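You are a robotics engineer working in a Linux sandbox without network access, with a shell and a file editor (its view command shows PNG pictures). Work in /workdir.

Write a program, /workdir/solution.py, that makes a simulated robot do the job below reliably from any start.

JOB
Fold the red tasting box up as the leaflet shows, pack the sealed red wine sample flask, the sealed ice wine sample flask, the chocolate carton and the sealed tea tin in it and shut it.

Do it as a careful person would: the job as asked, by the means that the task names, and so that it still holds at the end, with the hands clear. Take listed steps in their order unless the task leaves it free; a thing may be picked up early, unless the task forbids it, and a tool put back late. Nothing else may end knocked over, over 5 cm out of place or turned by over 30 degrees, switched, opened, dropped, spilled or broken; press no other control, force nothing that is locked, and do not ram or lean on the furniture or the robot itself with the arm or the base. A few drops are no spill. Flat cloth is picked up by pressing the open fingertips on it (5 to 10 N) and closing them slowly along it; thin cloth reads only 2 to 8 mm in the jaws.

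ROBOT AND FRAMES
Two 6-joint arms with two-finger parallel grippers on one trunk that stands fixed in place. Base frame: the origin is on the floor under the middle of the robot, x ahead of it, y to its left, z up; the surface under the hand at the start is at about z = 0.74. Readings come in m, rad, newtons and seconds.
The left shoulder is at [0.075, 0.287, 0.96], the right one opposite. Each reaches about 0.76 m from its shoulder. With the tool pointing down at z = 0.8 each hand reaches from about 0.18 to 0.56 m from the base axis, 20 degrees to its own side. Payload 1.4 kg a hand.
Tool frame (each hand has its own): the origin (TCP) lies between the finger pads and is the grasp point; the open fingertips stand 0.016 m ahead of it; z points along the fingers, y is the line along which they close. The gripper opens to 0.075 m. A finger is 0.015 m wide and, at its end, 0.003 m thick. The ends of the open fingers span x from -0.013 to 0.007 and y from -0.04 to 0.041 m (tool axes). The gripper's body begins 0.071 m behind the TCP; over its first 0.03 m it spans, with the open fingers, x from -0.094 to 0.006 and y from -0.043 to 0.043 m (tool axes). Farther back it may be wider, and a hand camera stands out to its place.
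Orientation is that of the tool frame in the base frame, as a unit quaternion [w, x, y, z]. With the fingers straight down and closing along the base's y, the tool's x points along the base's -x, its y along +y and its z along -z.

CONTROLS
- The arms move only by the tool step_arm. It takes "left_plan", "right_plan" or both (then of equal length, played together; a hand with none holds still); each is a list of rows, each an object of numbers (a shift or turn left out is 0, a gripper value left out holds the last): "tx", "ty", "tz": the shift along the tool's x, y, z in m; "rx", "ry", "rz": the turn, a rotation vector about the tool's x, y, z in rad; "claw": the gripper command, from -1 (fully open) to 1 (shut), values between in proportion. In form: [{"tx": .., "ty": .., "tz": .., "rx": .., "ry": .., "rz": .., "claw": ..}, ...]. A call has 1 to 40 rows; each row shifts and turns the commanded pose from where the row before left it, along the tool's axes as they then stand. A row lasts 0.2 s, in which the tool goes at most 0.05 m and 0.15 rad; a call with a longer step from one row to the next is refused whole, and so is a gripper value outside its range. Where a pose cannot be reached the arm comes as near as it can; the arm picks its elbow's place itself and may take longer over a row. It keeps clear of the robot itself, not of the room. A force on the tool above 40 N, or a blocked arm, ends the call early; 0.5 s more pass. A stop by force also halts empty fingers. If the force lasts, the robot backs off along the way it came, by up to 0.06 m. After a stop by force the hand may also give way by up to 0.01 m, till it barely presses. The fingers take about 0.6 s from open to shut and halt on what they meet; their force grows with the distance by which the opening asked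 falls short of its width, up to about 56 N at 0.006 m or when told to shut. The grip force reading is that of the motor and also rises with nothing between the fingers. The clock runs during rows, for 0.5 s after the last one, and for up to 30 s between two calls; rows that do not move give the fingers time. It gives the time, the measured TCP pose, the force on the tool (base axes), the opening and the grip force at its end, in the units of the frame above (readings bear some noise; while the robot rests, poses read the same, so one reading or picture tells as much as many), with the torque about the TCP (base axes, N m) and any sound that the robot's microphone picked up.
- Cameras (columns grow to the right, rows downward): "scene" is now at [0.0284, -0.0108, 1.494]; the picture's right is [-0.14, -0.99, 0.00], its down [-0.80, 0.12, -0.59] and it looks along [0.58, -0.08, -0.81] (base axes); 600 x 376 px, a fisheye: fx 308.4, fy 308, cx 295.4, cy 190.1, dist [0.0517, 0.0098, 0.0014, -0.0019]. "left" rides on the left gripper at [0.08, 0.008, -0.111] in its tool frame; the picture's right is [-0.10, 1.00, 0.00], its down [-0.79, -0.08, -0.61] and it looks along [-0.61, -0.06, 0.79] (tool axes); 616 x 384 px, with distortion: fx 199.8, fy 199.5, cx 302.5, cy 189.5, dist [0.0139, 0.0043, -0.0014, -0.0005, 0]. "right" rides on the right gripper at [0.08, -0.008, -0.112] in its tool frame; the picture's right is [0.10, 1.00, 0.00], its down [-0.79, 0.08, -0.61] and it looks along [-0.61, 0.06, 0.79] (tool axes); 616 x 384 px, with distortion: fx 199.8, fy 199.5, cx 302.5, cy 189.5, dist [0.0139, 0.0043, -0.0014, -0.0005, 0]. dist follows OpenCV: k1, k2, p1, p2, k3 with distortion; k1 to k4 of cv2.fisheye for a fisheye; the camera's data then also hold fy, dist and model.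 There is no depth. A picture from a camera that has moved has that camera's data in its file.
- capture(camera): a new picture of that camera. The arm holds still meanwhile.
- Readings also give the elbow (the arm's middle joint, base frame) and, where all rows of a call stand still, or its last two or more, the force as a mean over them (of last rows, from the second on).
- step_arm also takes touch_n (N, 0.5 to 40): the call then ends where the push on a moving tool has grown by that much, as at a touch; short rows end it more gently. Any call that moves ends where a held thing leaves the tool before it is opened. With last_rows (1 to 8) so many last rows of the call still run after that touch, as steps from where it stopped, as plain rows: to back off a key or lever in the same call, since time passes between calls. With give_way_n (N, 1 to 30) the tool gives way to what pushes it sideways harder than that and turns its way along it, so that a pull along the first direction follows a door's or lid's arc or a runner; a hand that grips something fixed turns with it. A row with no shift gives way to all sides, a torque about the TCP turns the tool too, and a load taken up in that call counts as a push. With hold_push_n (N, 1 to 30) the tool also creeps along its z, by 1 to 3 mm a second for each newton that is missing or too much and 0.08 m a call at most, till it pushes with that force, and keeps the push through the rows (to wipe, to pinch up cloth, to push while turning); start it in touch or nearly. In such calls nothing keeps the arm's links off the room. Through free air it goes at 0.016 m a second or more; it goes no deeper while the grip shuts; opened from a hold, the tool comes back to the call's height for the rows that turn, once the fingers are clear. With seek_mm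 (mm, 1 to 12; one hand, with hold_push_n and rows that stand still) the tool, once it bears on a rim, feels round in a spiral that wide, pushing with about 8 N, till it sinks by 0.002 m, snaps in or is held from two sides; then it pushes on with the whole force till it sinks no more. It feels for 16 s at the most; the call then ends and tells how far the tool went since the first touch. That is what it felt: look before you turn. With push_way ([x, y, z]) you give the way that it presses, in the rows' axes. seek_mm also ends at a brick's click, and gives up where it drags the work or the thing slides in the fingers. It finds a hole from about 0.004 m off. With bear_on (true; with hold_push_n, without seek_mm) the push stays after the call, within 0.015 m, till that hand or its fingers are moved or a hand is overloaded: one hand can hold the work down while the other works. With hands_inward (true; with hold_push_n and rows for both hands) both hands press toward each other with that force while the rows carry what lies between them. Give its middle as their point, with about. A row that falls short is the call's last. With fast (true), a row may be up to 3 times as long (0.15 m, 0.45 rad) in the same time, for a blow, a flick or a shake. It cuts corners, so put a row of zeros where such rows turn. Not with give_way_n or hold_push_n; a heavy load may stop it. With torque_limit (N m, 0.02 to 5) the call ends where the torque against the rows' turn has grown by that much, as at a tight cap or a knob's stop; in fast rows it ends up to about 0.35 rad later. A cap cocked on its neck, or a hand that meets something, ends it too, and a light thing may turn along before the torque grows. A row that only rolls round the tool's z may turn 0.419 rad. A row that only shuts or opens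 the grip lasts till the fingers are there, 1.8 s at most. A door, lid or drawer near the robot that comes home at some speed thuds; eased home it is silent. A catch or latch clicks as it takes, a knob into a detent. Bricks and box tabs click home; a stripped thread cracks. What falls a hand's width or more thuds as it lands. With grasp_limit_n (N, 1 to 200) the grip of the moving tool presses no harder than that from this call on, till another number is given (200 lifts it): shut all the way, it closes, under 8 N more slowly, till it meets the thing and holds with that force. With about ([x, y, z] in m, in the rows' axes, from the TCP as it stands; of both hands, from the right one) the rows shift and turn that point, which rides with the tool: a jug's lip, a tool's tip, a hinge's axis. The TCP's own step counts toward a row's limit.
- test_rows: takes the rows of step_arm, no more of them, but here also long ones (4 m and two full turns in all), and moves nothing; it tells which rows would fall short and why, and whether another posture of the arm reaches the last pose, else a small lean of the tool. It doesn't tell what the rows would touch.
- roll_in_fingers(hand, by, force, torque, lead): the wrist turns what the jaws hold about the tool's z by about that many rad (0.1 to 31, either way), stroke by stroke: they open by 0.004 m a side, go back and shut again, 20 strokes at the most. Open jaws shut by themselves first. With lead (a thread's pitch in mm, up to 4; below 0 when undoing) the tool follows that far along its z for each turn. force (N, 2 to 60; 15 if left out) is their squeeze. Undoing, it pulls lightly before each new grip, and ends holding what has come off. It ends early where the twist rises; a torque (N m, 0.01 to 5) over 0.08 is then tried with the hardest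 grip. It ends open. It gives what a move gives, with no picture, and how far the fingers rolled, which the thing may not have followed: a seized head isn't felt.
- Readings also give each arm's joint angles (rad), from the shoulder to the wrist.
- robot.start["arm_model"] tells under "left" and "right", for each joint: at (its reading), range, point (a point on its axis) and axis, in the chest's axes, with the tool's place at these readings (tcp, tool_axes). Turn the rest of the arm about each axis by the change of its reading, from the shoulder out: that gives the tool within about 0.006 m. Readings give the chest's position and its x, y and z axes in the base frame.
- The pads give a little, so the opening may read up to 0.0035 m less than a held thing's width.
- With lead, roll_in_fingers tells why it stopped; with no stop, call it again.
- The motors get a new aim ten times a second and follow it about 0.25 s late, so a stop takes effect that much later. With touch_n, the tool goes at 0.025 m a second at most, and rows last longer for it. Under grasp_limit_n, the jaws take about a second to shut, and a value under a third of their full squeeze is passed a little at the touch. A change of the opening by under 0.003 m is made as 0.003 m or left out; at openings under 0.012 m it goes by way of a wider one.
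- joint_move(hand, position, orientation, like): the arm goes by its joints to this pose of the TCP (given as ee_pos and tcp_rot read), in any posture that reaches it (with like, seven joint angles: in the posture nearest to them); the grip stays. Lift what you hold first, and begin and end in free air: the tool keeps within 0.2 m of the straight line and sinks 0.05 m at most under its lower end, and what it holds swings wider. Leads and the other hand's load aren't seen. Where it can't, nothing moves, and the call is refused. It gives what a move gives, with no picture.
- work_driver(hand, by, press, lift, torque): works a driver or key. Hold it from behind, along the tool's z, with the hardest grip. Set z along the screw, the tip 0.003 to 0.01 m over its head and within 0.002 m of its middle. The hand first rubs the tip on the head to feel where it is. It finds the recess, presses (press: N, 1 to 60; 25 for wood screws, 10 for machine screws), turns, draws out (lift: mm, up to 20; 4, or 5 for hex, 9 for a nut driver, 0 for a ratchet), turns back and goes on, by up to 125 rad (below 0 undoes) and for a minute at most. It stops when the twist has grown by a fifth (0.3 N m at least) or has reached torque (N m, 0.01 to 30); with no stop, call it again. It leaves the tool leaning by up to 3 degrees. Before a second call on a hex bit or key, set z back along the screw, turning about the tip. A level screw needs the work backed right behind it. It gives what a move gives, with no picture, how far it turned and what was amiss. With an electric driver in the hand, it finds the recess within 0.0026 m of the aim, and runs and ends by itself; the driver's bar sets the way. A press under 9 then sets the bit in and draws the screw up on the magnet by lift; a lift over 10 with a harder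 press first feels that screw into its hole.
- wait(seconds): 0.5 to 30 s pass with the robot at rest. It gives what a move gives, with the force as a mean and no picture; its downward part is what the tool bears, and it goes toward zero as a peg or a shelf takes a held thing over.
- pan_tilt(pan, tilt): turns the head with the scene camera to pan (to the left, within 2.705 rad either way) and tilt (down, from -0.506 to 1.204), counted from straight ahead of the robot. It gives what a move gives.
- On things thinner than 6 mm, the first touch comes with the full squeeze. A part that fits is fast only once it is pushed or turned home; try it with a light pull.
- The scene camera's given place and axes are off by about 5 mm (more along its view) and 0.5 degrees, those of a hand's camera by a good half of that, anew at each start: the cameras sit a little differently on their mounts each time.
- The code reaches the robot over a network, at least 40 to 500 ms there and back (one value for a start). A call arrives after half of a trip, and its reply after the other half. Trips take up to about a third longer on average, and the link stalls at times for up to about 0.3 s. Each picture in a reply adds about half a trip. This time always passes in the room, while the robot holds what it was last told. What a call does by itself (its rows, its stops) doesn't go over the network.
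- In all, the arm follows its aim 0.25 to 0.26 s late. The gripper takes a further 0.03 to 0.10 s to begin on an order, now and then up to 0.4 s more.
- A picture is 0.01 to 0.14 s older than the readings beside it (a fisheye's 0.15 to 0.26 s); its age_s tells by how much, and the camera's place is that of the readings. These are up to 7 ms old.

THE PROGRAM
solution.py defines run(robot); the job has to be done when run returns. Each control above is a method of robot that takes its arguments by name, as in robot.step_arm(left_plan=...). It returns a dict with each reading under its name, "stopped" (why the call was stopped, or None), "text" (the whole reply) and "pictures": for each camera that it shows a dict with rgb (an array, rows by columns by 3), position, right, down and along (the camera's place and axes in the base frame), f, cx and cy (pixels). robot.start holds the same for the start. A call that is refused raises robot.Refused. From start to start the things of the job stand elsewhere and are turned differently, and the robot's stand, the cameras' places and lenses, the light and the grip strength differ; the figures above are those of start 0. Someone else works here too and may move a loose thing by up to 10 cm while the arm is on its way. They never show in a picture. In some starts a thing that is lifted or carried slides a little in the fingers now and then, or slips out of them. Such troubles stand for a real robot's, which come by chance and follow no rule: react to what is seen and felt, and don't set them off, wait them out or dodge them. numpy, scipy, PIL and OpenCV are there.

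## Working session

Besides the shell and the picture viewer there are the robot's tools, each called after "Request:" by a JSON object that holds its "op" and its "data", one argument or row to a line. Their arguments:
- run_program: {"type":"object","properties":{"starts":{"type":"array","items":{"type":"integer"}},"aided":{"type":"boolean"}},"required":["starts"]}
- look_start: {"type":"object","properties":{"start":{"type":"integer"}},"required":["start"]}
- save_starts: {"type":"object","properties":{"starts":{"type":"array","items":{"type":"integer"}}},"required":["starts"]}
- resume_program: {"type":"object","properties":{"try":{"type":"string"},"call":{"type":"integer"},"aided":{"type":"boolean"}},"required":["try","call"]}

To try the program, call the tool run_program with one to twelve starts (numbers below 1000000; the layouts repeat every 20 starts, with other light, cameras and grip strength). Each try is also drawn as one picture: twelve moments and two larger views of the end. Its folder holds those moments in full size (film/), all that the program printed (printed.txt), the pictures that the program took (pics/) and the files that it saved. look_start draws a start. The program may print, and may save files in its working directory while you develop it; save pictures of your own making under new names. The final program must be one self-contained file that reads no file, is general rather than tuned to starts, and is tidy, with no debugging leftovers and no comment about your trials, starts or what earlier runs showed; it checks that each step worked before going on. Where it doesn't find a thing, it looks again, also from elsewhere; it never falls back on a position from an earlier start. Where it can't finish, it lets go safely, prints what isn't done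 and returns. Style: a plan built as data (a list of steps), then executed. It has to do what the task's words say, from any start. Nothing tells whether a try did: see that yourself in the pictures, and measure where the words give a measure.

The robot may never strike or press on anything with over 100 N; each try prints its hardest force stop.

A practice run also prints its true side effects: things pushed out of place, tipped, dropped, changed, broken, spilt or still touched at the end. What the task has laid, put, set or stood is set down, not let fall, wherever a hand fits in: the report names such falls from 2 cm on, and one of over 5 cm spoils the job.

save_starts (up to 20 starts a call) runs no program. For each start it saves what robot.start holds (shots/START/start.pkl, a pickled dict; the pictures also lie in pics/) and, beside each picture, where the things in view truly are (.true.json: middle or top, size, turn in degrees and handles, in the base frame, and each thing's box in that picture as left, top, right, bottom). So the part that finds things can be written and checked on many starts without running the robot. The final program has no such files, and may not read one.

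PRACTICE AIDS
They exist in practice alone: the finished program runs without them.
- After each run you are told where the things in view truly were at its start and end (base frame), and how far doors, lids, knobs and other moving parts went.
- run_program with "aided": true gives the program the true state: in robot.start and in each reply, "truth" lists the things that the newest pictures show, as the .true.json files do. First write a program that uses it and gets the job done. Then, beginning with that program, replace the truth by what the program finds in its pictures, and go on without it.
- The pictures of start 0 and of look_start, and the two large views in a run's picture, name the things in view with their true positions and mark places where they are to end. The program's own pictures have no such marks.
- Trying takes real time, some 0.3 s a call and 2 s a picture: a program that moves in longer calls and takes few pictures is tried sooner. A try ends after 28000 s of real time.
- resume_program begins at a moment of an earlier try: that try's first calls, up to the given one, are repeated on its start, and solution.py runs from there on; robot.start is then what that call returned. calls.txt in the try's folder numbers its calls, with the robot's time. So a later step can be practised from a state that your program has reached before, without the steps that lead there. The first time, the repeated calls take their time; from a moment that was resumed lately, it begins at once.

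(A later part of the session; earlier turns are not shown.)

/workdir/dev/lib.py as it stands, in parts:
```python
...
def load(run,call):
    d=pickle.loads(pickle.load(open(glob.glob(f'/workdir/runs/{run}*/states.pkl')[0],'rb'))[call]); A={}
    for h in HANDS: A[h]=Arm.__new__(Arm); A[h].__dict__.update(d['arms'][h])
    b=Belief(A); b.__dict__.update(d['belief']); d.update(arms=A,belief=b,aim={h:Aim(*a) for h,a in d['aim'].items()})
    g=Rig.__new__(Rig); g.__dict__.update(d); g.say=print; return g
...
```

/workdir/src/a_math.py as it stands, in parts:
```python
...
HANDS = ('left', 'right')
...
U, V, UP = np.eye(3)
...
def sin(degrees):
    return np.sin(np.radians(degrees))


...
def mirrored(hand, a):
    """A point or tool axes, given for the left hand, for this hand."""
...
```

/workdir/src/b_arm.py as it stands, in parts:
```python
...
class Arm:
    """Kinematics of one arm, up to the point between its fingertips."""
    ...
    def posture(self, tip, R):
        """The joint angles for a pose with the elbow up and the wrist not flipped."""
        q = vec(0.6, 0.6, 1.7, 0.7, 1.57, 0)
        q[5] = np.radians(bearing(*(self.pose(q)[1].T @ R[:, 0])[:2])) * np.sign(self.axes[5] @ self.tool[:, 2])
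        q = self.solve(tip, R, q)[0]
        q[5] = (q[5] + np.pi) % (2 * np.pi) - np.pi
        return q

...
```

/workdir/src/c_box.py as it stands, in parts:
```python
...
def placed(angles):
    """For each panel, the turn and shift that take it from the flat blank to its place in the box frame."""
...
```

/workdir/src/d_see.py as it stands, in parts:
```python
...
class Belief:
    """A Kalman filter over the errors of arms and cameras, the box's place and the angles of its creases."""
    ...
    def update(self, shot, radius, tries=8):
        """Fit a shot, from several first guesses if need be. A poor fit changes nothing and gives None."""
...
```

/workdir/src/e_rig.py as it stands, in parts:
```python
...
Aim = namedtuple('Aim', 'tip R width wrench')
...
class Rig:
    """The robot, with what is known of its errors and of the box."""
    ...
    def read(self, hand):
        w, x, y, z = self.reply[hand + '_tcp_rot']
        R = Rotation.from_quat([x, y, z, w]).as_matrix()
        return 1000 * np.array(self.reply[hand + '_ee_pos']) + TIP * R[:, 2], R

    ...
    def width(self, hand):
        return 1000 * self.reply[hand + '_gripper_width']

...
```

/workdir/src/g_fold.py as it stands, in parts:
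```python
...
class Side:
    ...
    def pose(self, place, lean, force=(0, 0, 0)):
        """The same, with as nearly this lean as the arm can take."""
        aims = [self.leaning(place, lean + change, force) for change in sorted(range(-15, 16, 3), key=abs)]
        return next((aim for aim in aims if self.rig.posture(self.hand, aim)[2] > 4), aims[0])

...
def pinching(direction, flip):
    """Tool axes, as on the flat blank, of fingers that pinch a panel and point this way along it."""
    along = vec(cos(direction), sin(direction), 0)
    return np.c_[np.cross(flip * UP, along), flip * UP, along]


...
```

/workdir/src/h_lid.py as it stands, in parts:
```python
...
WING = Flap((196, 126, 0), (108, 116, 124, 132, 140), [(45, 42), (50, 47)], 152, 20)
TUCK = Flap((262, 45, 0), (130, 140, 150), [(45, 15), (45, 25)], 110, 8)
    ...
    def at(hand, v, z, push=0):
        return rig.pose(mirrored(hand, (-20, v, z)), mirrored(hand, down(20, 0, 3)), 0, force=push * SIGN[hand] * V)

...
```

```bash
cd /workdir && cat >> dev/lib.py <<'EOF'
def states(d):
    return pickle.load(open(f'/workdir/runs/{d}/states.pkl','rb'))
def rigof(blob):
    d=pickle.loads(blob); A={}
    for h in HANDS: A[h]=Arm.__new__(Arm); A[h].__dict__.update(d['arms'][h])
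    b=Belief(A); b.__dict__.update(d['belief']); d.update(arms=A,belief=b,aim={h:Aim(*a) for h,a in d['aim'].items()})
    g=Rig.__new__(Rig); g.__dict__.update(d); g.say=print; return g
def runs(n): return [d.split('/')[-1] for d in sorted(glob.glob(f'/workdir/runs/{n}_*'))]
EOF
cat > dev/t11.py <<'EOF'
exec(open('/workdir/dev/lib.py').read())
for d in runs('048'):
    S=states(d); W=[]
    for c,bl in S.items():
        r=pickle.loads(bl)['reply']; W+=[1000*r[h+'_gripper_width'] for h in HANDS]
    W=np.array(W); W=W[W<2]
    print(d,dict(zip(*[a.tolist() for a in np.unique(W.round(1),return_counts=True)])))
EOF
python3 dev/t11.py; grep -h "^items" runs/048_start{0,1,2,3,6,7}/out.txt | awk 'NR%5==0'
```

```text
048_start0 {0.0: 433, 1.0: 36, 1.4: 3, 1.7: 2}
048_start1 {0.0: 386, 1.1: 42}
048_start14 {0.0: 320, 1.0: 24, 1.2: 2}
048_start2 {0.0: 402, 1.2: 40}
048_start3 {0.0: 469, 1.0: 41, 1.4: 4}
048_start4 {0.0: 415, 1.0: 34}
048_start6 {0.0: 451, 0.9: 33, 1.2: 6}
048_start7 {0.0: 421, 1.1: 38, 1.7: 2}
items red -3,63,11,1 ice 202,193,9,210 cho 203,-232,9,9 tea 21,-362,10,-29
items red -3,64,21,-82 ice -3,15,11,0 cho -55,-235,9,60 tea 101,-332,10,118
items red 1,69,11,1 ice -2,14,11,1 cho -20,-52,11,90 tea 147,-248,10,237
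items red 7,66,11,176 ice 8,16,11,0 cho -19,-51,11,-90 tea 112,-290,10,111
items red 0,64,11,0 ice 1,15,11,1 cho -18,-49,11,90 tea 33,-47,12,214
```

```bash
cd /workdir && grep -v OFF runs/048_start3/out.txt | sed -E 's/ (LBE|LFE|RBE|RFE|FW|IW)=[0-9]+//g' | awk '/fold the back wall up/{p=1} /pack the red/{p=0} /fold the left wing/{p=1} /fold the right wing/{p=0} p' | cut -c1-170 | head -70
```

```text
== #202 fold the back wall up 
tip (85, -52, 96, 240) 6 -32
#206 both l 25,107,31 e 0,1,0 F 0,1,2 w24 r 24,-104,31 e -1,1,-1 F 0,0,0 w24 | LS=89 RS=89 WT=90 B377,-84,741,1,0
#207 both l -111,108,56 e -2,6,13 F 0,2,8 w3 r -102,-100,45 e 7,2,2 F -2,-1,4 w2 | BW=11 LS=91 RS=90 WT=88 B257,-83,754,2,11
#209 both l -9,109,26 e -2,3,-6 F 1,0,0 w20 r -8,-105,29 e -2,1,-3 F 0,1,0 w20 | LS=92 RS=91 WT=88 B349,-87,741,-1,0
#210 both l -10,108,65 e -4,2,-7 F 1,0,-2 w20 r -11,-106,68 e -4,0,-4 F -1,0,-1 w20 | LS=92 RS=91 WT=88 B349,-87,741,-1,0
#214 REVISED BW 36->0
#214 [back wall] t=432 est LS=90 RS=90 WT=91 B349,-83,-1 | true LS=92 RS=91 WT=88 B349,-87,741,-1,0
== #214 fold the back wall up 1
tip (85, -52, 96, 240) 6 -4
#218 both l 23,107,32 e -2,1,0 F 0,0,1 w24 r 24,-104,32 e -1,2,0 F -1,0,1 w24 | LS=92 RS=91 WT=88 B349,-87,741,-1,0
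#219 both l -77,107,46 e 4,5,3 F 0,1,5 w3 r -76,-102,49 e 5,0,7 F 2,-1,6 w3 | BW=19 LS=91 RS=89 WT=88 B255,-84,762,0,19
#221 both l 18,107,26 e -3,1,-5 F -1,1,1 w20 r 21,-104,32 e 0,2,0 F 0,1,1 w20 | BW=3 LS=91 RS=91 WT=88 B355,-85,741,1,0
#222 both l 19,108,65 e -2,2,-7 F 0,0,-1 w20 r 17,-106,68 e -4,0,-4 F 1,0,-2 w20 | BW=3 LS=91 RS=91 WT=88 B355,-85,741,1,0
#226 REVISED BW 36->4
#226 [back wall] t=460 est BW=2 LS=90 RS=90 WT=90 B355,-81,1 | true BW=3 LS=91 RS=91 WT=88 B355,-85,741,1,0
== #226 fold the back wall up 2
tip (85, -52, 96, 240) 6 -10
#230 both l 23,107,29 e -2,1,-3 F 0,0,1 w24 r 25,-104,31 e 0,2,0 F 1,1,2 w24 | BW=3 LS=91 RS=91 WT=88 B355,-85,741,1,0
#232 both l -85,104,47 e 1,1,5 F 0,2,4 w2 r -87,-104,48 e 0,-1,5 F -1,-2,5 w2 | BW=81 LS=92 RS=92 WT=88 B236,-85,805,-1,81
#234 both l 15,104,30 e 0,-2,-2 F 0,-1,0 w20 r 14,-104,30 e -1,2,-2 F 0,1,-1 w20 | BW=34 LS=92 RS=92 WT=88 B345,-88,741,1,0
#235 both l 15,107,69 e -1,1,-3 F 0,0,-1 w20 r 14,-105,68 e -1,0,-4 F -1,0,-2 w20 | BW=34 LS=92 RS=92 WT=88 B345,-88,741,1,0
#239 [back wall] t=488 est BW=34 LS=90 RS=91 WT=89 B345,-84,1 | true BW=34 LS=92 RS=92 WT=88 B345,-88,741,1,0
== #337 fold the left wing in 
left wing 116 (45, 42) 140.0 30
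#339 fold_lid_flap r -27,-94,50 e -2,2,-1 F -1,0,10 w0 | BW=33 RS=91 WT=88 B342,-6,741,0,0
#342 fold_lid_flap l 177,122,70 e 0,-1,1 F -5,0,1 w36 | BW=33 RS=91 WT=88 B342,-6,741,0,0
#343 fold_lid_flap l 90,86,121 e -1,2,3 F -2,5,1 w1 | BW=54 L=32 LW=141 RS=91 WT=88 B344,-7,741,-2,0
#345 fold_lid_flap l 87,101,119 e 5,-2,1 F 1,-1,1 w1 | L=36 LS=91 LW=90 RS=91 WT=88 B345,-8,741,-2,0
#346 fold_lid_flap l 105,101,153 e 6,-4,1 F 2,0,1 w24 | BW=37 L=15 LW=84 RS=91 WT=88 B345,-8,741,-2,0
#350 [lid,left wing] t=687 est BW=37 L=15 LS=90 LW=83 RS=91 WT=89 B344,-4,-2 | true BW=37 L=15 LS=91 LW=84 RS=91 WT=88 B345,-8,741,-2,0
== #350 fold the left wing in 1
left wing 140 (45, 42) 152.0 83
#352 fold_lid_flap r -28,-94,49 e -3,2,-2 F -2,1,9 w0 | BW=37 L=15 LW=84 RS=91 WT=88 B345,-8,741,-2,0
#355 fold_lid_flap l 133,106,104 e -3,1,-5 F 2,-2,0 w36 | BW=37 L=15 LS=91 LW=84 RS=91 WT=88 B345,-8,741,-2,0
#356 fold_lid_flap l 85,87,119 e -9,6,2 F -4,5,0 w1 | BW=49 L=34 LS=91 LW=145 RS=91 T=-18 WT=88 B340,-6,745,1,2
#358 fold_lid_flap l 77,103,113 e -5,3,-5 F 2,-1,1 w1 | L=36 LS=91 LW=94 RS=91 T=-7 WT=88 B343,-9,741,0,0
#359 fold_lid_flap l 116,100,151 e 0,2,-8 F 0,0,-1 w24 | BW=37 L=16 LW=87 RS=91 T=-7 WT=88 B343,-9,741,-1,0
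#363 [lid,left wing] t=739 est BW=39 L=12 LS=90 LW=84 RS=91 WT=88 B343,-5,-1 | true BW=37 LS=91 LW=87 RS=90 WT=88 B343,-9,741,-1,0
== #363 fold the left wing in 2
left wing 140 (45, 42) 152.0 84
#365 fold_lid_flap r -27,-94,49 e -2,2,-2 F -1,1,8 w0 | BW=37 L=16 LW=87 RS=90 T=-7 WT=88 B343,-9,741,-1,0
#368 fold_lid_flap l 139,104,112 e 4,-1,1 F 2,-1,0 w36 | BW=37 L=16 LW=87 RS=90 T=-7 WT=88 B343,-9,741,-1,0
#369 fold_lid_flap l 92,85,125 e -3,5,8 F -3,4,0 w1 | L=37 LW=150 RS=90 T=-16 WT=88 B343,-9,741,-1,0
#371 fold_lid_flap l 80,103,123 e -2,3,5 F 1,-2,2 w1 | L=39 LS=91 LW=94 RS=90 T=-7 WT=88 B343,-10,741,-1,0
#372 fold_lid_flap l 118,99,159 e 2,1,0 F 0,0,-1 w24 | BW=38 L=18 LW=90 RS=90 T=-7 WT=88 B343,-10,741,-1,0
#376 [lid,left wing] t=790 est BW=39 L=16 LS=90 LW=87 RS=91 WT=88 B343,-6,0 | true BW=38 LS=91 LW=90 RS=89 WT=88 B343,-10,741,-1,0
```

```bash
cd /workdir && for n in 6; do grep -v OFF runs/048_start$n/out.txt | sed -E 's/ (LBE|LFE|RBE|RFE|FW|IW|LS|RS|WT)=[0-9]+//g' | awk '/pack the red/{p=1} /pack the ice/{p=0} p' | cut -c1-170 | head -50; done; echo;  grep -v OFF runs/048_start7/out.txt | sed -E 's/ (LBE|LFE|RBE|RFE|FW|IW|LS|RS|WT)=[0-9]+//g' | awk '/pack the choc/{p=1} /pack the tea/{p=0} p' | cut -c1-170 | head -50; grep -h -A3 "^tip (8" runs/048_*/out.txt | grep -E "B[0-9]+,-?[0-9]+,(7[5-9]|8)" | cut -c1-150 | sed -E 's/ (LBE|LFE|RBE|RFE|FW|IW)=[0-9]+//g'
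```

```text
== #229 pack the red wine flask 
#231 [] t=536 est BW=35 B348,-4,2 | true B343,-1,741,2,0
sight red  scene [-71. 251.] -3.0 0.64 -1.42
way (np.float64(357.0), 20) -1
sight red  left [-72. 251.] -3.0 0.63 -2.81
#234 shift_seen_from l -71,252,34 e 1,1,-1 F 0,0,0 w62 | BW=36 B343,-1,741,2,0
sight red  left [-73. 251.] -1.5 0.62 -2.76
#236 shift_seen_from l -72,252,6 e 1,1,-1 F 0,0,1 w62 | BW=36 B343,-1,741,2,0
sight red  left [-73. 251.] -1.5 0.61 -2.61
#238 pick_up l -73,252,5 e -1,1,-2 F 0,0,0 w40 | BW=36 B343,-1,741,2,0
sight red  left [ 8. 70.] 180.17618887808163 0.71 1.61
#241 carry l 15,66,60 e 2,1,-6 F -2,1,-2 w40 | BW=36 B343,-1,741,2,0
#244 carry l 16,64,29 e 2,-1,21 F -1,0,8 w40 | BW=36 B343,-1,741,2,0
#245 carry l 11,64,84 e -3,-1,-1 F 4,-2,-2 w48 | BW=35 B343,0,741,2,0
sight red  left [16. 62.] 181.67618887808163 0.55 1.51
#246 [red wine flask] t=561 est BW=36 B348,-5,2 | true BW=35 B343,0,741,2,0
items red 4,61,11,180 ice 129,199,9,-20 cho -34,-252,9,195 tea 110,-290,10,111

== #248 pack the chocolate carton 
#250 [] t=603 est BW=32 B349,4,0 | true B347,2,741,0,0
sight choc scene [ -50. -259.] 69.0 0.71 
way (np.float64(69.0), 0) 7
sight choc right [ -50. -259.] 69.0 0.66 
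#253 shift_seen_from r -51,-255,35 e -1,3,1 F 0,0,1 w67 | BW=33 B347,2,741,0,0
sight choc right [ -50. -259.] 69.0 0.69 
#256 shift_seen_from r -51,-258,6 e -1,1,-1 F 0,1,0 w67 | BW=33 B347,2,741,0,0
sight choc right [ -49. -259.] 69.0 0.65 
#258 pick_up r -52,-259,5 e -1,0,-2 F 0,1,1 w45 | BW=33 B347,2,741,0,0
#259 !! [('stopped in row 5 (right hand)', 'the held thing left the tool; the commanded pose is now the measured one')]
#259 MISHAP a move was cut short (stopped in row 5 (right hand): the held thing left the tool; the commanded pose is now the measured one)
#261 !! [('stopped in row 3 (right hand)', 'the force on the tool passed its limit at 40 N (the readings are from after the stop); the commanded pose is now the measured 
#261 let_go r -53,-261,19 e 0,0,0 F -1,-1,1 w0 | BW=33 B347,2,741,0,0
#261 MISHAP a move was cut short (stopped in row 3 (right hand): the force on the tool passed its limit at 40 N (the readings are from after the stop); the commanded pose
#262 let_go l -45,427,192 e 0,0,0 F 1,1,1 w62 r -53,-264,79 e 0,-3,-6 F 0,1,-1 w14 | BW=33 B347,2,741,0,0
#264 pinned l -45,427,192 e 0,0,0 F 0,1,0 w62 r -52,-264,80 e 0,-2,-5 F 1,0,-1 w14 | BW=33 B347,2,741,0,0
#266 [] t=633 est BW=32 B349,5,0 | true B347,2,741,0,0
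== #266 pack the chocolate carton 2
#268 [] t=636 est BW=32 B349,4,0 | true B347,2,741,0,0
sight choc scene [ -52. -259.] 70.5 0.72 
way (np.float64(70.5), 0) 7
sight choc right [ -53. -259.] 70.5 0.68 
#271 shift_seen_from r -54,-260,32 e -1,-1,-2 F 0,-1,1 w67 | BW=33 B347,2,741,0,0
sight choc right [ -52. -259.] 69.0 0.71 
#273 shift_seen_from r -54,-260,4 e -2,-2,-3 F 2,1,1 w67 | BW=33 B347,2,741,0,0
sight choc right [ -52. -259.] 69.0 0.65 
#276 pick_up r -54,-261,6 e -2,-2,-1 F -1,0,0 w45 | BW=33 B347,2,741,0,0
sight choc right [-17. -50.] -91.20593561920751 0.67 
#279 carry r -18,-55,67 e 1,-1,1 F 0,0,1 w45 | BW=33 B347,2,741,0,0
#282 carry r -17,-53,8 e 2,1,-1 F -1,0,0 w45 | BW=33 B347,2,741,0,0
#283 carry r -19,-56,82 e 0,-2,-3 F -1,0,-1 w53 | BW=32 B345,2,741,0,0
sight choc right [-19. -49.] -89.70593561920751 0.64 
#284 [chocolate carton] t=665 est BW=32 B349,4,0 | true BW=32 B345,2,741,0,0
items red 0,64,11,0 ice 1,15,11,1 cho -18,-49,11,90 tea 153,-228,10,214
#222 both l -79,102,43 e 3,0,1 F -1,3,3 w2 r -83,-104,44 e -1,-2,1 F -2,-4,5 w3 | BW=85 LS=92 RS=92 WT=91 B239,-75,805,3,85
#183 both l -107,105,47 e 0,2,4 F 5,0,4 w2 r -104,-103,42 e 3,0,0 F 2,-2,3 w2 | BW=82 LS=92 RS=92 WT=92 B231,-71,805,-3,82
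#179 both l -110,104,45 e 0,1,2 F 0,1,4 w3 r -107,-104,44 e 4,-1,1 F 4,0,4 w2 | BW=83 LS=92 RS=92 WT=91 B235,-21,805,-1,83
#207 both l -111,108,56 e -2,6,13 F 0,2,8 w3 r -102,-100,45 e 7,2,2 F -2,-1,4 w2 | BW=11 LS=91 RS=90 WT=88 B257,-83,754,2,11
#219 both l -77,107,46 e 4,5,3 F 0,1,5 w3 r -76,-102,49 e 5,0,7 F 2,-1,6 w3 | BW=19 LS=91 RS=89 WT=88 B255,-84,762,0,19
#232 both l -85,104,47 e 1,1,5 F 0,2,4 w2 r -87,-104,48 e 0,-1,5 F -1,-2,5 w2 | BW=81 LS=92 RS=92 WT=88 B236,-85,805,-1,81
#183 both l -107,104,46 e 2,1,3 F 3,1,4 w3 r -106,-105,46 e 2,-2,3 F -1,-3,4 w2 | BW=84 LS=92 RS=92 WT=93 B248,3,805,1,84
#222 both l -102,104,42 e 3,2,-1 F 2,0,5 w2 r -105,-104,43 e 1,-2,1 F 0,-2,3 w3 | BW=84 LS=92 RS=92 WT=92 B236,-2,805,1,84
#206 both l -109,105,47 e 0,1,4 F 0,1,5 w2 r -111,-103,49 e -2,1,7 F -1,-2,6 w2 | BW=78 LS=92 RS=92 WT=94 B233,4,804,0,77
```

```bash
cd /workdir && cat > dev/t11.py <<'EOF'
exec(open('/workdir/dev/lib.py').read())
for d,cs in (('048_start14',range(54,60)),('048_start7',range(258,263))):
    S=states(d)
    for c in cs:
        g=rigof(S[c]); r=g.reply
        print(d,c,round(r['time'],1),g.at('right').round(),round(g.width('right'),1),r['right_finger_force'],r['right_contact_force'],r.get('heard'),r['stopped'])
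EOF
python3 dev/t11.py; ls runs/048_start7; cat runs/048_start7/printed.txt | head; sed -n 1,124p src/d_things.py | head -40
```

```text
048_start14 54 74.9 [ 132. -244.    6.] 49.0 12.7 [-0.5, -1.3, -0.3] None None
048_start14 55 76.9 [ 171. -309.   73.] 33.6 0.1 [2.9, 0.0, 0.6] None stopped in row 5 (right hand): the held thing left the tool; the commanded pose is now the measured one
048_start14 56 78.9 [ 134. -243.   44.] 0.0 44.1 [3.6, 0.8, 0.8] None None
048_start14 57 80.1 [ 132. -244.   11.] 0.0 43.8 [0.0, -0.3, 0.3] None None
048_start14 58 82.3 [ 131. -246.   81.] 14.0 0.0 [0.0, -1.2, -0.1] None None
048_start14 59 83.1 [ 131. -246.   81.] 14.0 0.1 [0.0, -0.5, -0.8] None None
048_start7 258 617.8 [ -52. -259.    5.] 44.7 12.0 [-0.1, 1.1, 0.7] None None
048_start7 259 620.4 [ -21. -193.   73.] 24.8 0.1 [1.2, 0.1, -0.2] None stopped in row 5 (right hand): the held thing left the tool; the commanded pose is now the measured one
048_start7 260 622.8 [ -51. -261.   40.] 0.0 43.5 [0.1, 1.2, 1.3] None None
048_start7 261 624.5 [ -53. -261.   19.] 0.0 43.1 [-0.7, -0.9, 0.6] None stopped in row 3 (right hand): the force on the tool passed its limit at 40 N (the readings are from after the stop); the commanded pose is now the measured one
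048_start7 262 627.2 [ -53. -264.   79.] 14.1 0.0 [0.0, 0.7, -1.0] None None
calls.txt
film
film.png
log.pkl
out.txt
pics
printed.txt
solution.py
states.pkl
# ---------------------------------------------------------------- seeing the samples

# A sample: the hand that takes it; its body's length, width, height and corner radius; whether it is a flask, with
# a label and a cap; how its body, the ground round it and its label rank in some tints; and its berth in the box
# (u and v of its middle, and which way it lies).
Item = namedtuple('Item', 'hand length width height corner flask looks berth')
ITEMS = {'red wine flask': Item('left', 73, 40, 21, 4, True, {'light': (0, 0.9, 1), 'warm': (0, 1, 0)}, (3, 65, 0)),
         'ice wine flask': Item('left', 73, 40, 21, 4, True, {'blue': (0, 0.6, 1)}, (3, 16, 0)),
         'chocolate carton': Item('right', 85, 45, 20, 1, False, {'light': (0, 1), 'warm': (0, 1)}, (-19, -51, 90)),
         'tea tin': Item('right', 50, 50, 22, 25, False, {'green': (1, 0)}, (33, -44, 0))}
CAP = 23
ALL_YAWS = range(0, 180, 12)
LIT_CARD = (150, 60, 50)


def ramp(value, low, high):
    return np.clip((value - low) / (high - low), 0, 1).astype(np.float32)


def tints(rgb):
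    """Measures of colour, scaled so that a difference of one means next to nothing."""
    red, green, blue = np.moveaxis(rgb, -1, 0) + 12
    return {'light': np.log(red) / 0.2, 'warm': np.log(np.clip(red - blue, 25, 120) + 20) / 0.2,
            'blue': np.log(np.clip(blue / green, 0.35, 0.9)) / 0.1, 'green': np.log(np.clip(green / red, 0.85, 1.2)) / 0.07}


def outside(item, points):
    """How far points, given along and across a sample, lie outside its body."""
    over = np.abs(points[..., :2]) - vec(item.length, item.width) / 2 + item.corner
    return np.linalg.norm(np.maximum(over, 0), axis=-1) + np.minimum(over.max(-1), 0) - item.corner


def square(half, cell):
    """A level grid of points round the origin."""
    ticks = cell * np.arange(-(half // cell), half // cell + 1)
    return np.stack(np.meshgrid(ticks, ticks, [0.0], indexing='ij'), -1)[:, :, 0]


def seen_at(belief, shot, points):
    """The colours that a shot has at points of the base frame, and which of these it shows."""
```

```bash
cd /workdir && cat > dev/t11.py <<'EOF'
exec(open('/workdir/dev/lib.py').read())
for d in runs('048')[:6]:
    S=states(d); rig=rigof(S[max(S)]); b=rig.belief; b.x[60:63]=340,0,0
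    def grip(way, back, lid, angle, width=0, away=0, sink=0):
        places = placed({'back wall': back, 'lid': lid, name: angle}); R, shift = places[name]
        return rig.pose(R @ mirrored(hand, flap.spot) + shift - sink * sin(angle) * places['lid'][0][:, 2], R @ pinching(-s * way, -s), width, away * UP)
    def reaches(*stage): return rig.posture(hand, grip(*stage))[2] > 0
    hand,name,flap,s='right','right wing',WING,-1
    print(d[4:],'wing most',[[next((a for a in range(160, 80, -2) if reaches(way, *bent, a)), 0) for bent in ((45,42),(50,47),(45,58),(45,68))] for way in (116,132,140)],
       'far@90',[next((a for a in range(90, 20, -3) if reaches(way, 50, a, 92)), 0) for way in (116,132,140)])
    hand,name,flap,s='right','tuck',TUCK,-1
    print('   tuck least',[[next((a for a in range(0, 61, 5) if reaches(way, *now, a, 36, 35, 35) and reaches(way, *now, a) and reaches(way,*now,a,36,0,35)), None) for now in ((39,19),(42,27),(45,33),(45,40))] for way in (130,140,150)])
EOF
python3 dev/t11.py
```

```text
start0 wing most [[142, 134, 130, 124], [152, 146, 142, 136], [158, 152, 150, 144]] far@90 [57, 72, 78]
   tuck least [[25, 5, 0, 0], [25, 15, 0, 0], [35, 20, 5, 0]]
start1 wing most [[136, 138, 134, 128], [144, 150, 146, 140], [148, 156, 154, 148]] far@90 [60, 72, 78]
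   tuck least [[30, 15, 0, 0], [30, 20, 5, 0], [35, 25, 15, 5]]
start14 wing most [[142, 134, 130, 124], [152, 146, 142, 136], [156, 152, 148, 144]] far@90 [57, 72, 78]
   tuck least [[25, 10, 0, 0], [30, 15, 0, 0], [35, 20, 5, 0]]
start2 wing most [[142, 136, 132, 126], [150, 148, 144, 138], [154, 154, 150, 144]] far@90 [57, 72, 78]
   tuck least [[25, 10, 0, 0], [30, 15, 5, 0], [35, 20, 10, 0]]
start3 wing most [[144, 136, 132, 126], [150, 148, 146, 138], [154, 154, 152, 146]] far@90 [57, 72, 78]
   tuck least [[25, 10, 0, 0], [30, 15, 5, 0], [35, 20, 10, 0]]
start4 wing most [[144, 136, 132, 124], [154, 148, 144, 138], [158, 154, 152, 146]] far@90 [57, 69, 78]
   tuck least [[25, 5, 0, 0], [25, 10, 0, 0], [30, 20, 5, 0]]
```

```bash
cd /workdir && for n in 0 2 6; do grep -v OFF runs/048_start$n/out.txt | sed -E 's/ (LBE|LFE|RBE|RFE|FW|IW|LS|RS|WT|LW|RW)=[0-9]+//g' | awk '/fold the tuck/{p=1} /spread the/{p=0} p' | cut -c1-130; done
```

```text
== #338 fold the tuck in 
tuck 150 (45, 15) 110.0 30
#340 fold_lid_flap l -20,93,50 e 5,-3,-1 F -3,0,11 w0 | BW=41 L=20 T=-6 B343,-4,741,0,0
#343 fold_lid_flap r 183,-47,160 e 1,-2,6 F -5,-1,-1 w36 | L=20 T=-6 B343,-4,741,0,0
#344 fold_lid_flap r 132,-48,148 e -7,-3,1 F 0,0,1 w1 | L=24 T=108 B344,-4,741,0,0
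#346 fold_lid_flap r 141,-50,162 e -7,-5,1 F -4,-3,0 w1 | L=22 T=68 B344,-4,741,0,0
#347 fold_lid_flap r 24,-49,174 e 1,-4,17 F 1,3,2 w1 | L=43 T=59 B344,-4,741,0,0
#349 fold_lid_flap r 53,-71,190 e -3,-4,1 F 1,2,-2 w24 | BW=40 T=63 B344,-4,741,0,0
#353 [lid,tuck] t=790 est BW=40 L=21 T=63 B343,-4,0 | true BW=40 L=21 B344,-3,741,0,0
== #322 fold the tuck in 
tuck 140 (45, 15) 110.0 30
#324 fold_lid_flap l -27,95,51 e -2,-1,0 F 3,2,7 w0 | BW=40 L=20 T=-7 B341,-3,741,-1,0
#327 fold_lid_flap r 186,-43,158 e 2,2,5 F 5,0,2 w36 | BW=40 L=20 T=-7 B341,-3,741,-1,0
#328 fold_lid_flap r 140,-44,143 e 1,1,-4 F 0,-2,1 w1 | BW=34 L=25 T=109 B341,-3,741,-1,0
#330 fold_lid_flap r 147,-43,161 e -1,2,0 F -4,-2,0 w1 | BW=38 L=22 T=68 B341,-2,741,-1,0
#331 fold_lid_flap r 31,-45,172 e 8,0,14 F 0,-2,4 w1 | L=47 T=60 B340,-2,741,-1,0
#333 fold_lid_flap r 64,-72,191 e 4,2,4 F 1,1,0 w24 | BW=40 L=24 T=64 B340,-2,741,-1,0
#337 [lid,tuck] t=763 est BW=39 L=25 T=64 B341,-3,-1 | true BW=40 B340,-2,741,-1,0
== #334 fold the tuck in 
tuck 140 (45, 15) 110.0 29
#336 fold_lid_flap l -24,95,52 e 1,-1,1 F -1,0,10 w0 | BW=40 L=20 T=-6 B343,-1,741,2,0
#339 fold_lid_flap r 184,-48,159 e 2,-3,5 F -8,-2,-2 w36 | L=20 T=-6 B343,-1,741,2,0
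#340 fold_lid_flap r 142,-45,143 e 3,0,-4 F 0,-2,1 w1 | L=23 T=112 B343,-1,742,2,0
#342 fold_lid_flap r 147,-46,161 e -1,-1,0 F -4,-2,0 w1 | L=21 T=70 B344,0,742,2,0
#343 fold_lid_flap r 33,-46,174 e 11,-1,17 F 1,-3,4 w1 | L=45 T=64 B342,0,741,1,0
#345 fold_lid_flap r 65,-71,190 e 5,2,3 F 2,3,-1 w24 | L=23 T=66 B341,0,741,1,0
#349 [lid,tuck] t=863 est BW=40 L=25 T=65 B346,-3,0 | true BW=41 B341,0,741,1,0
```

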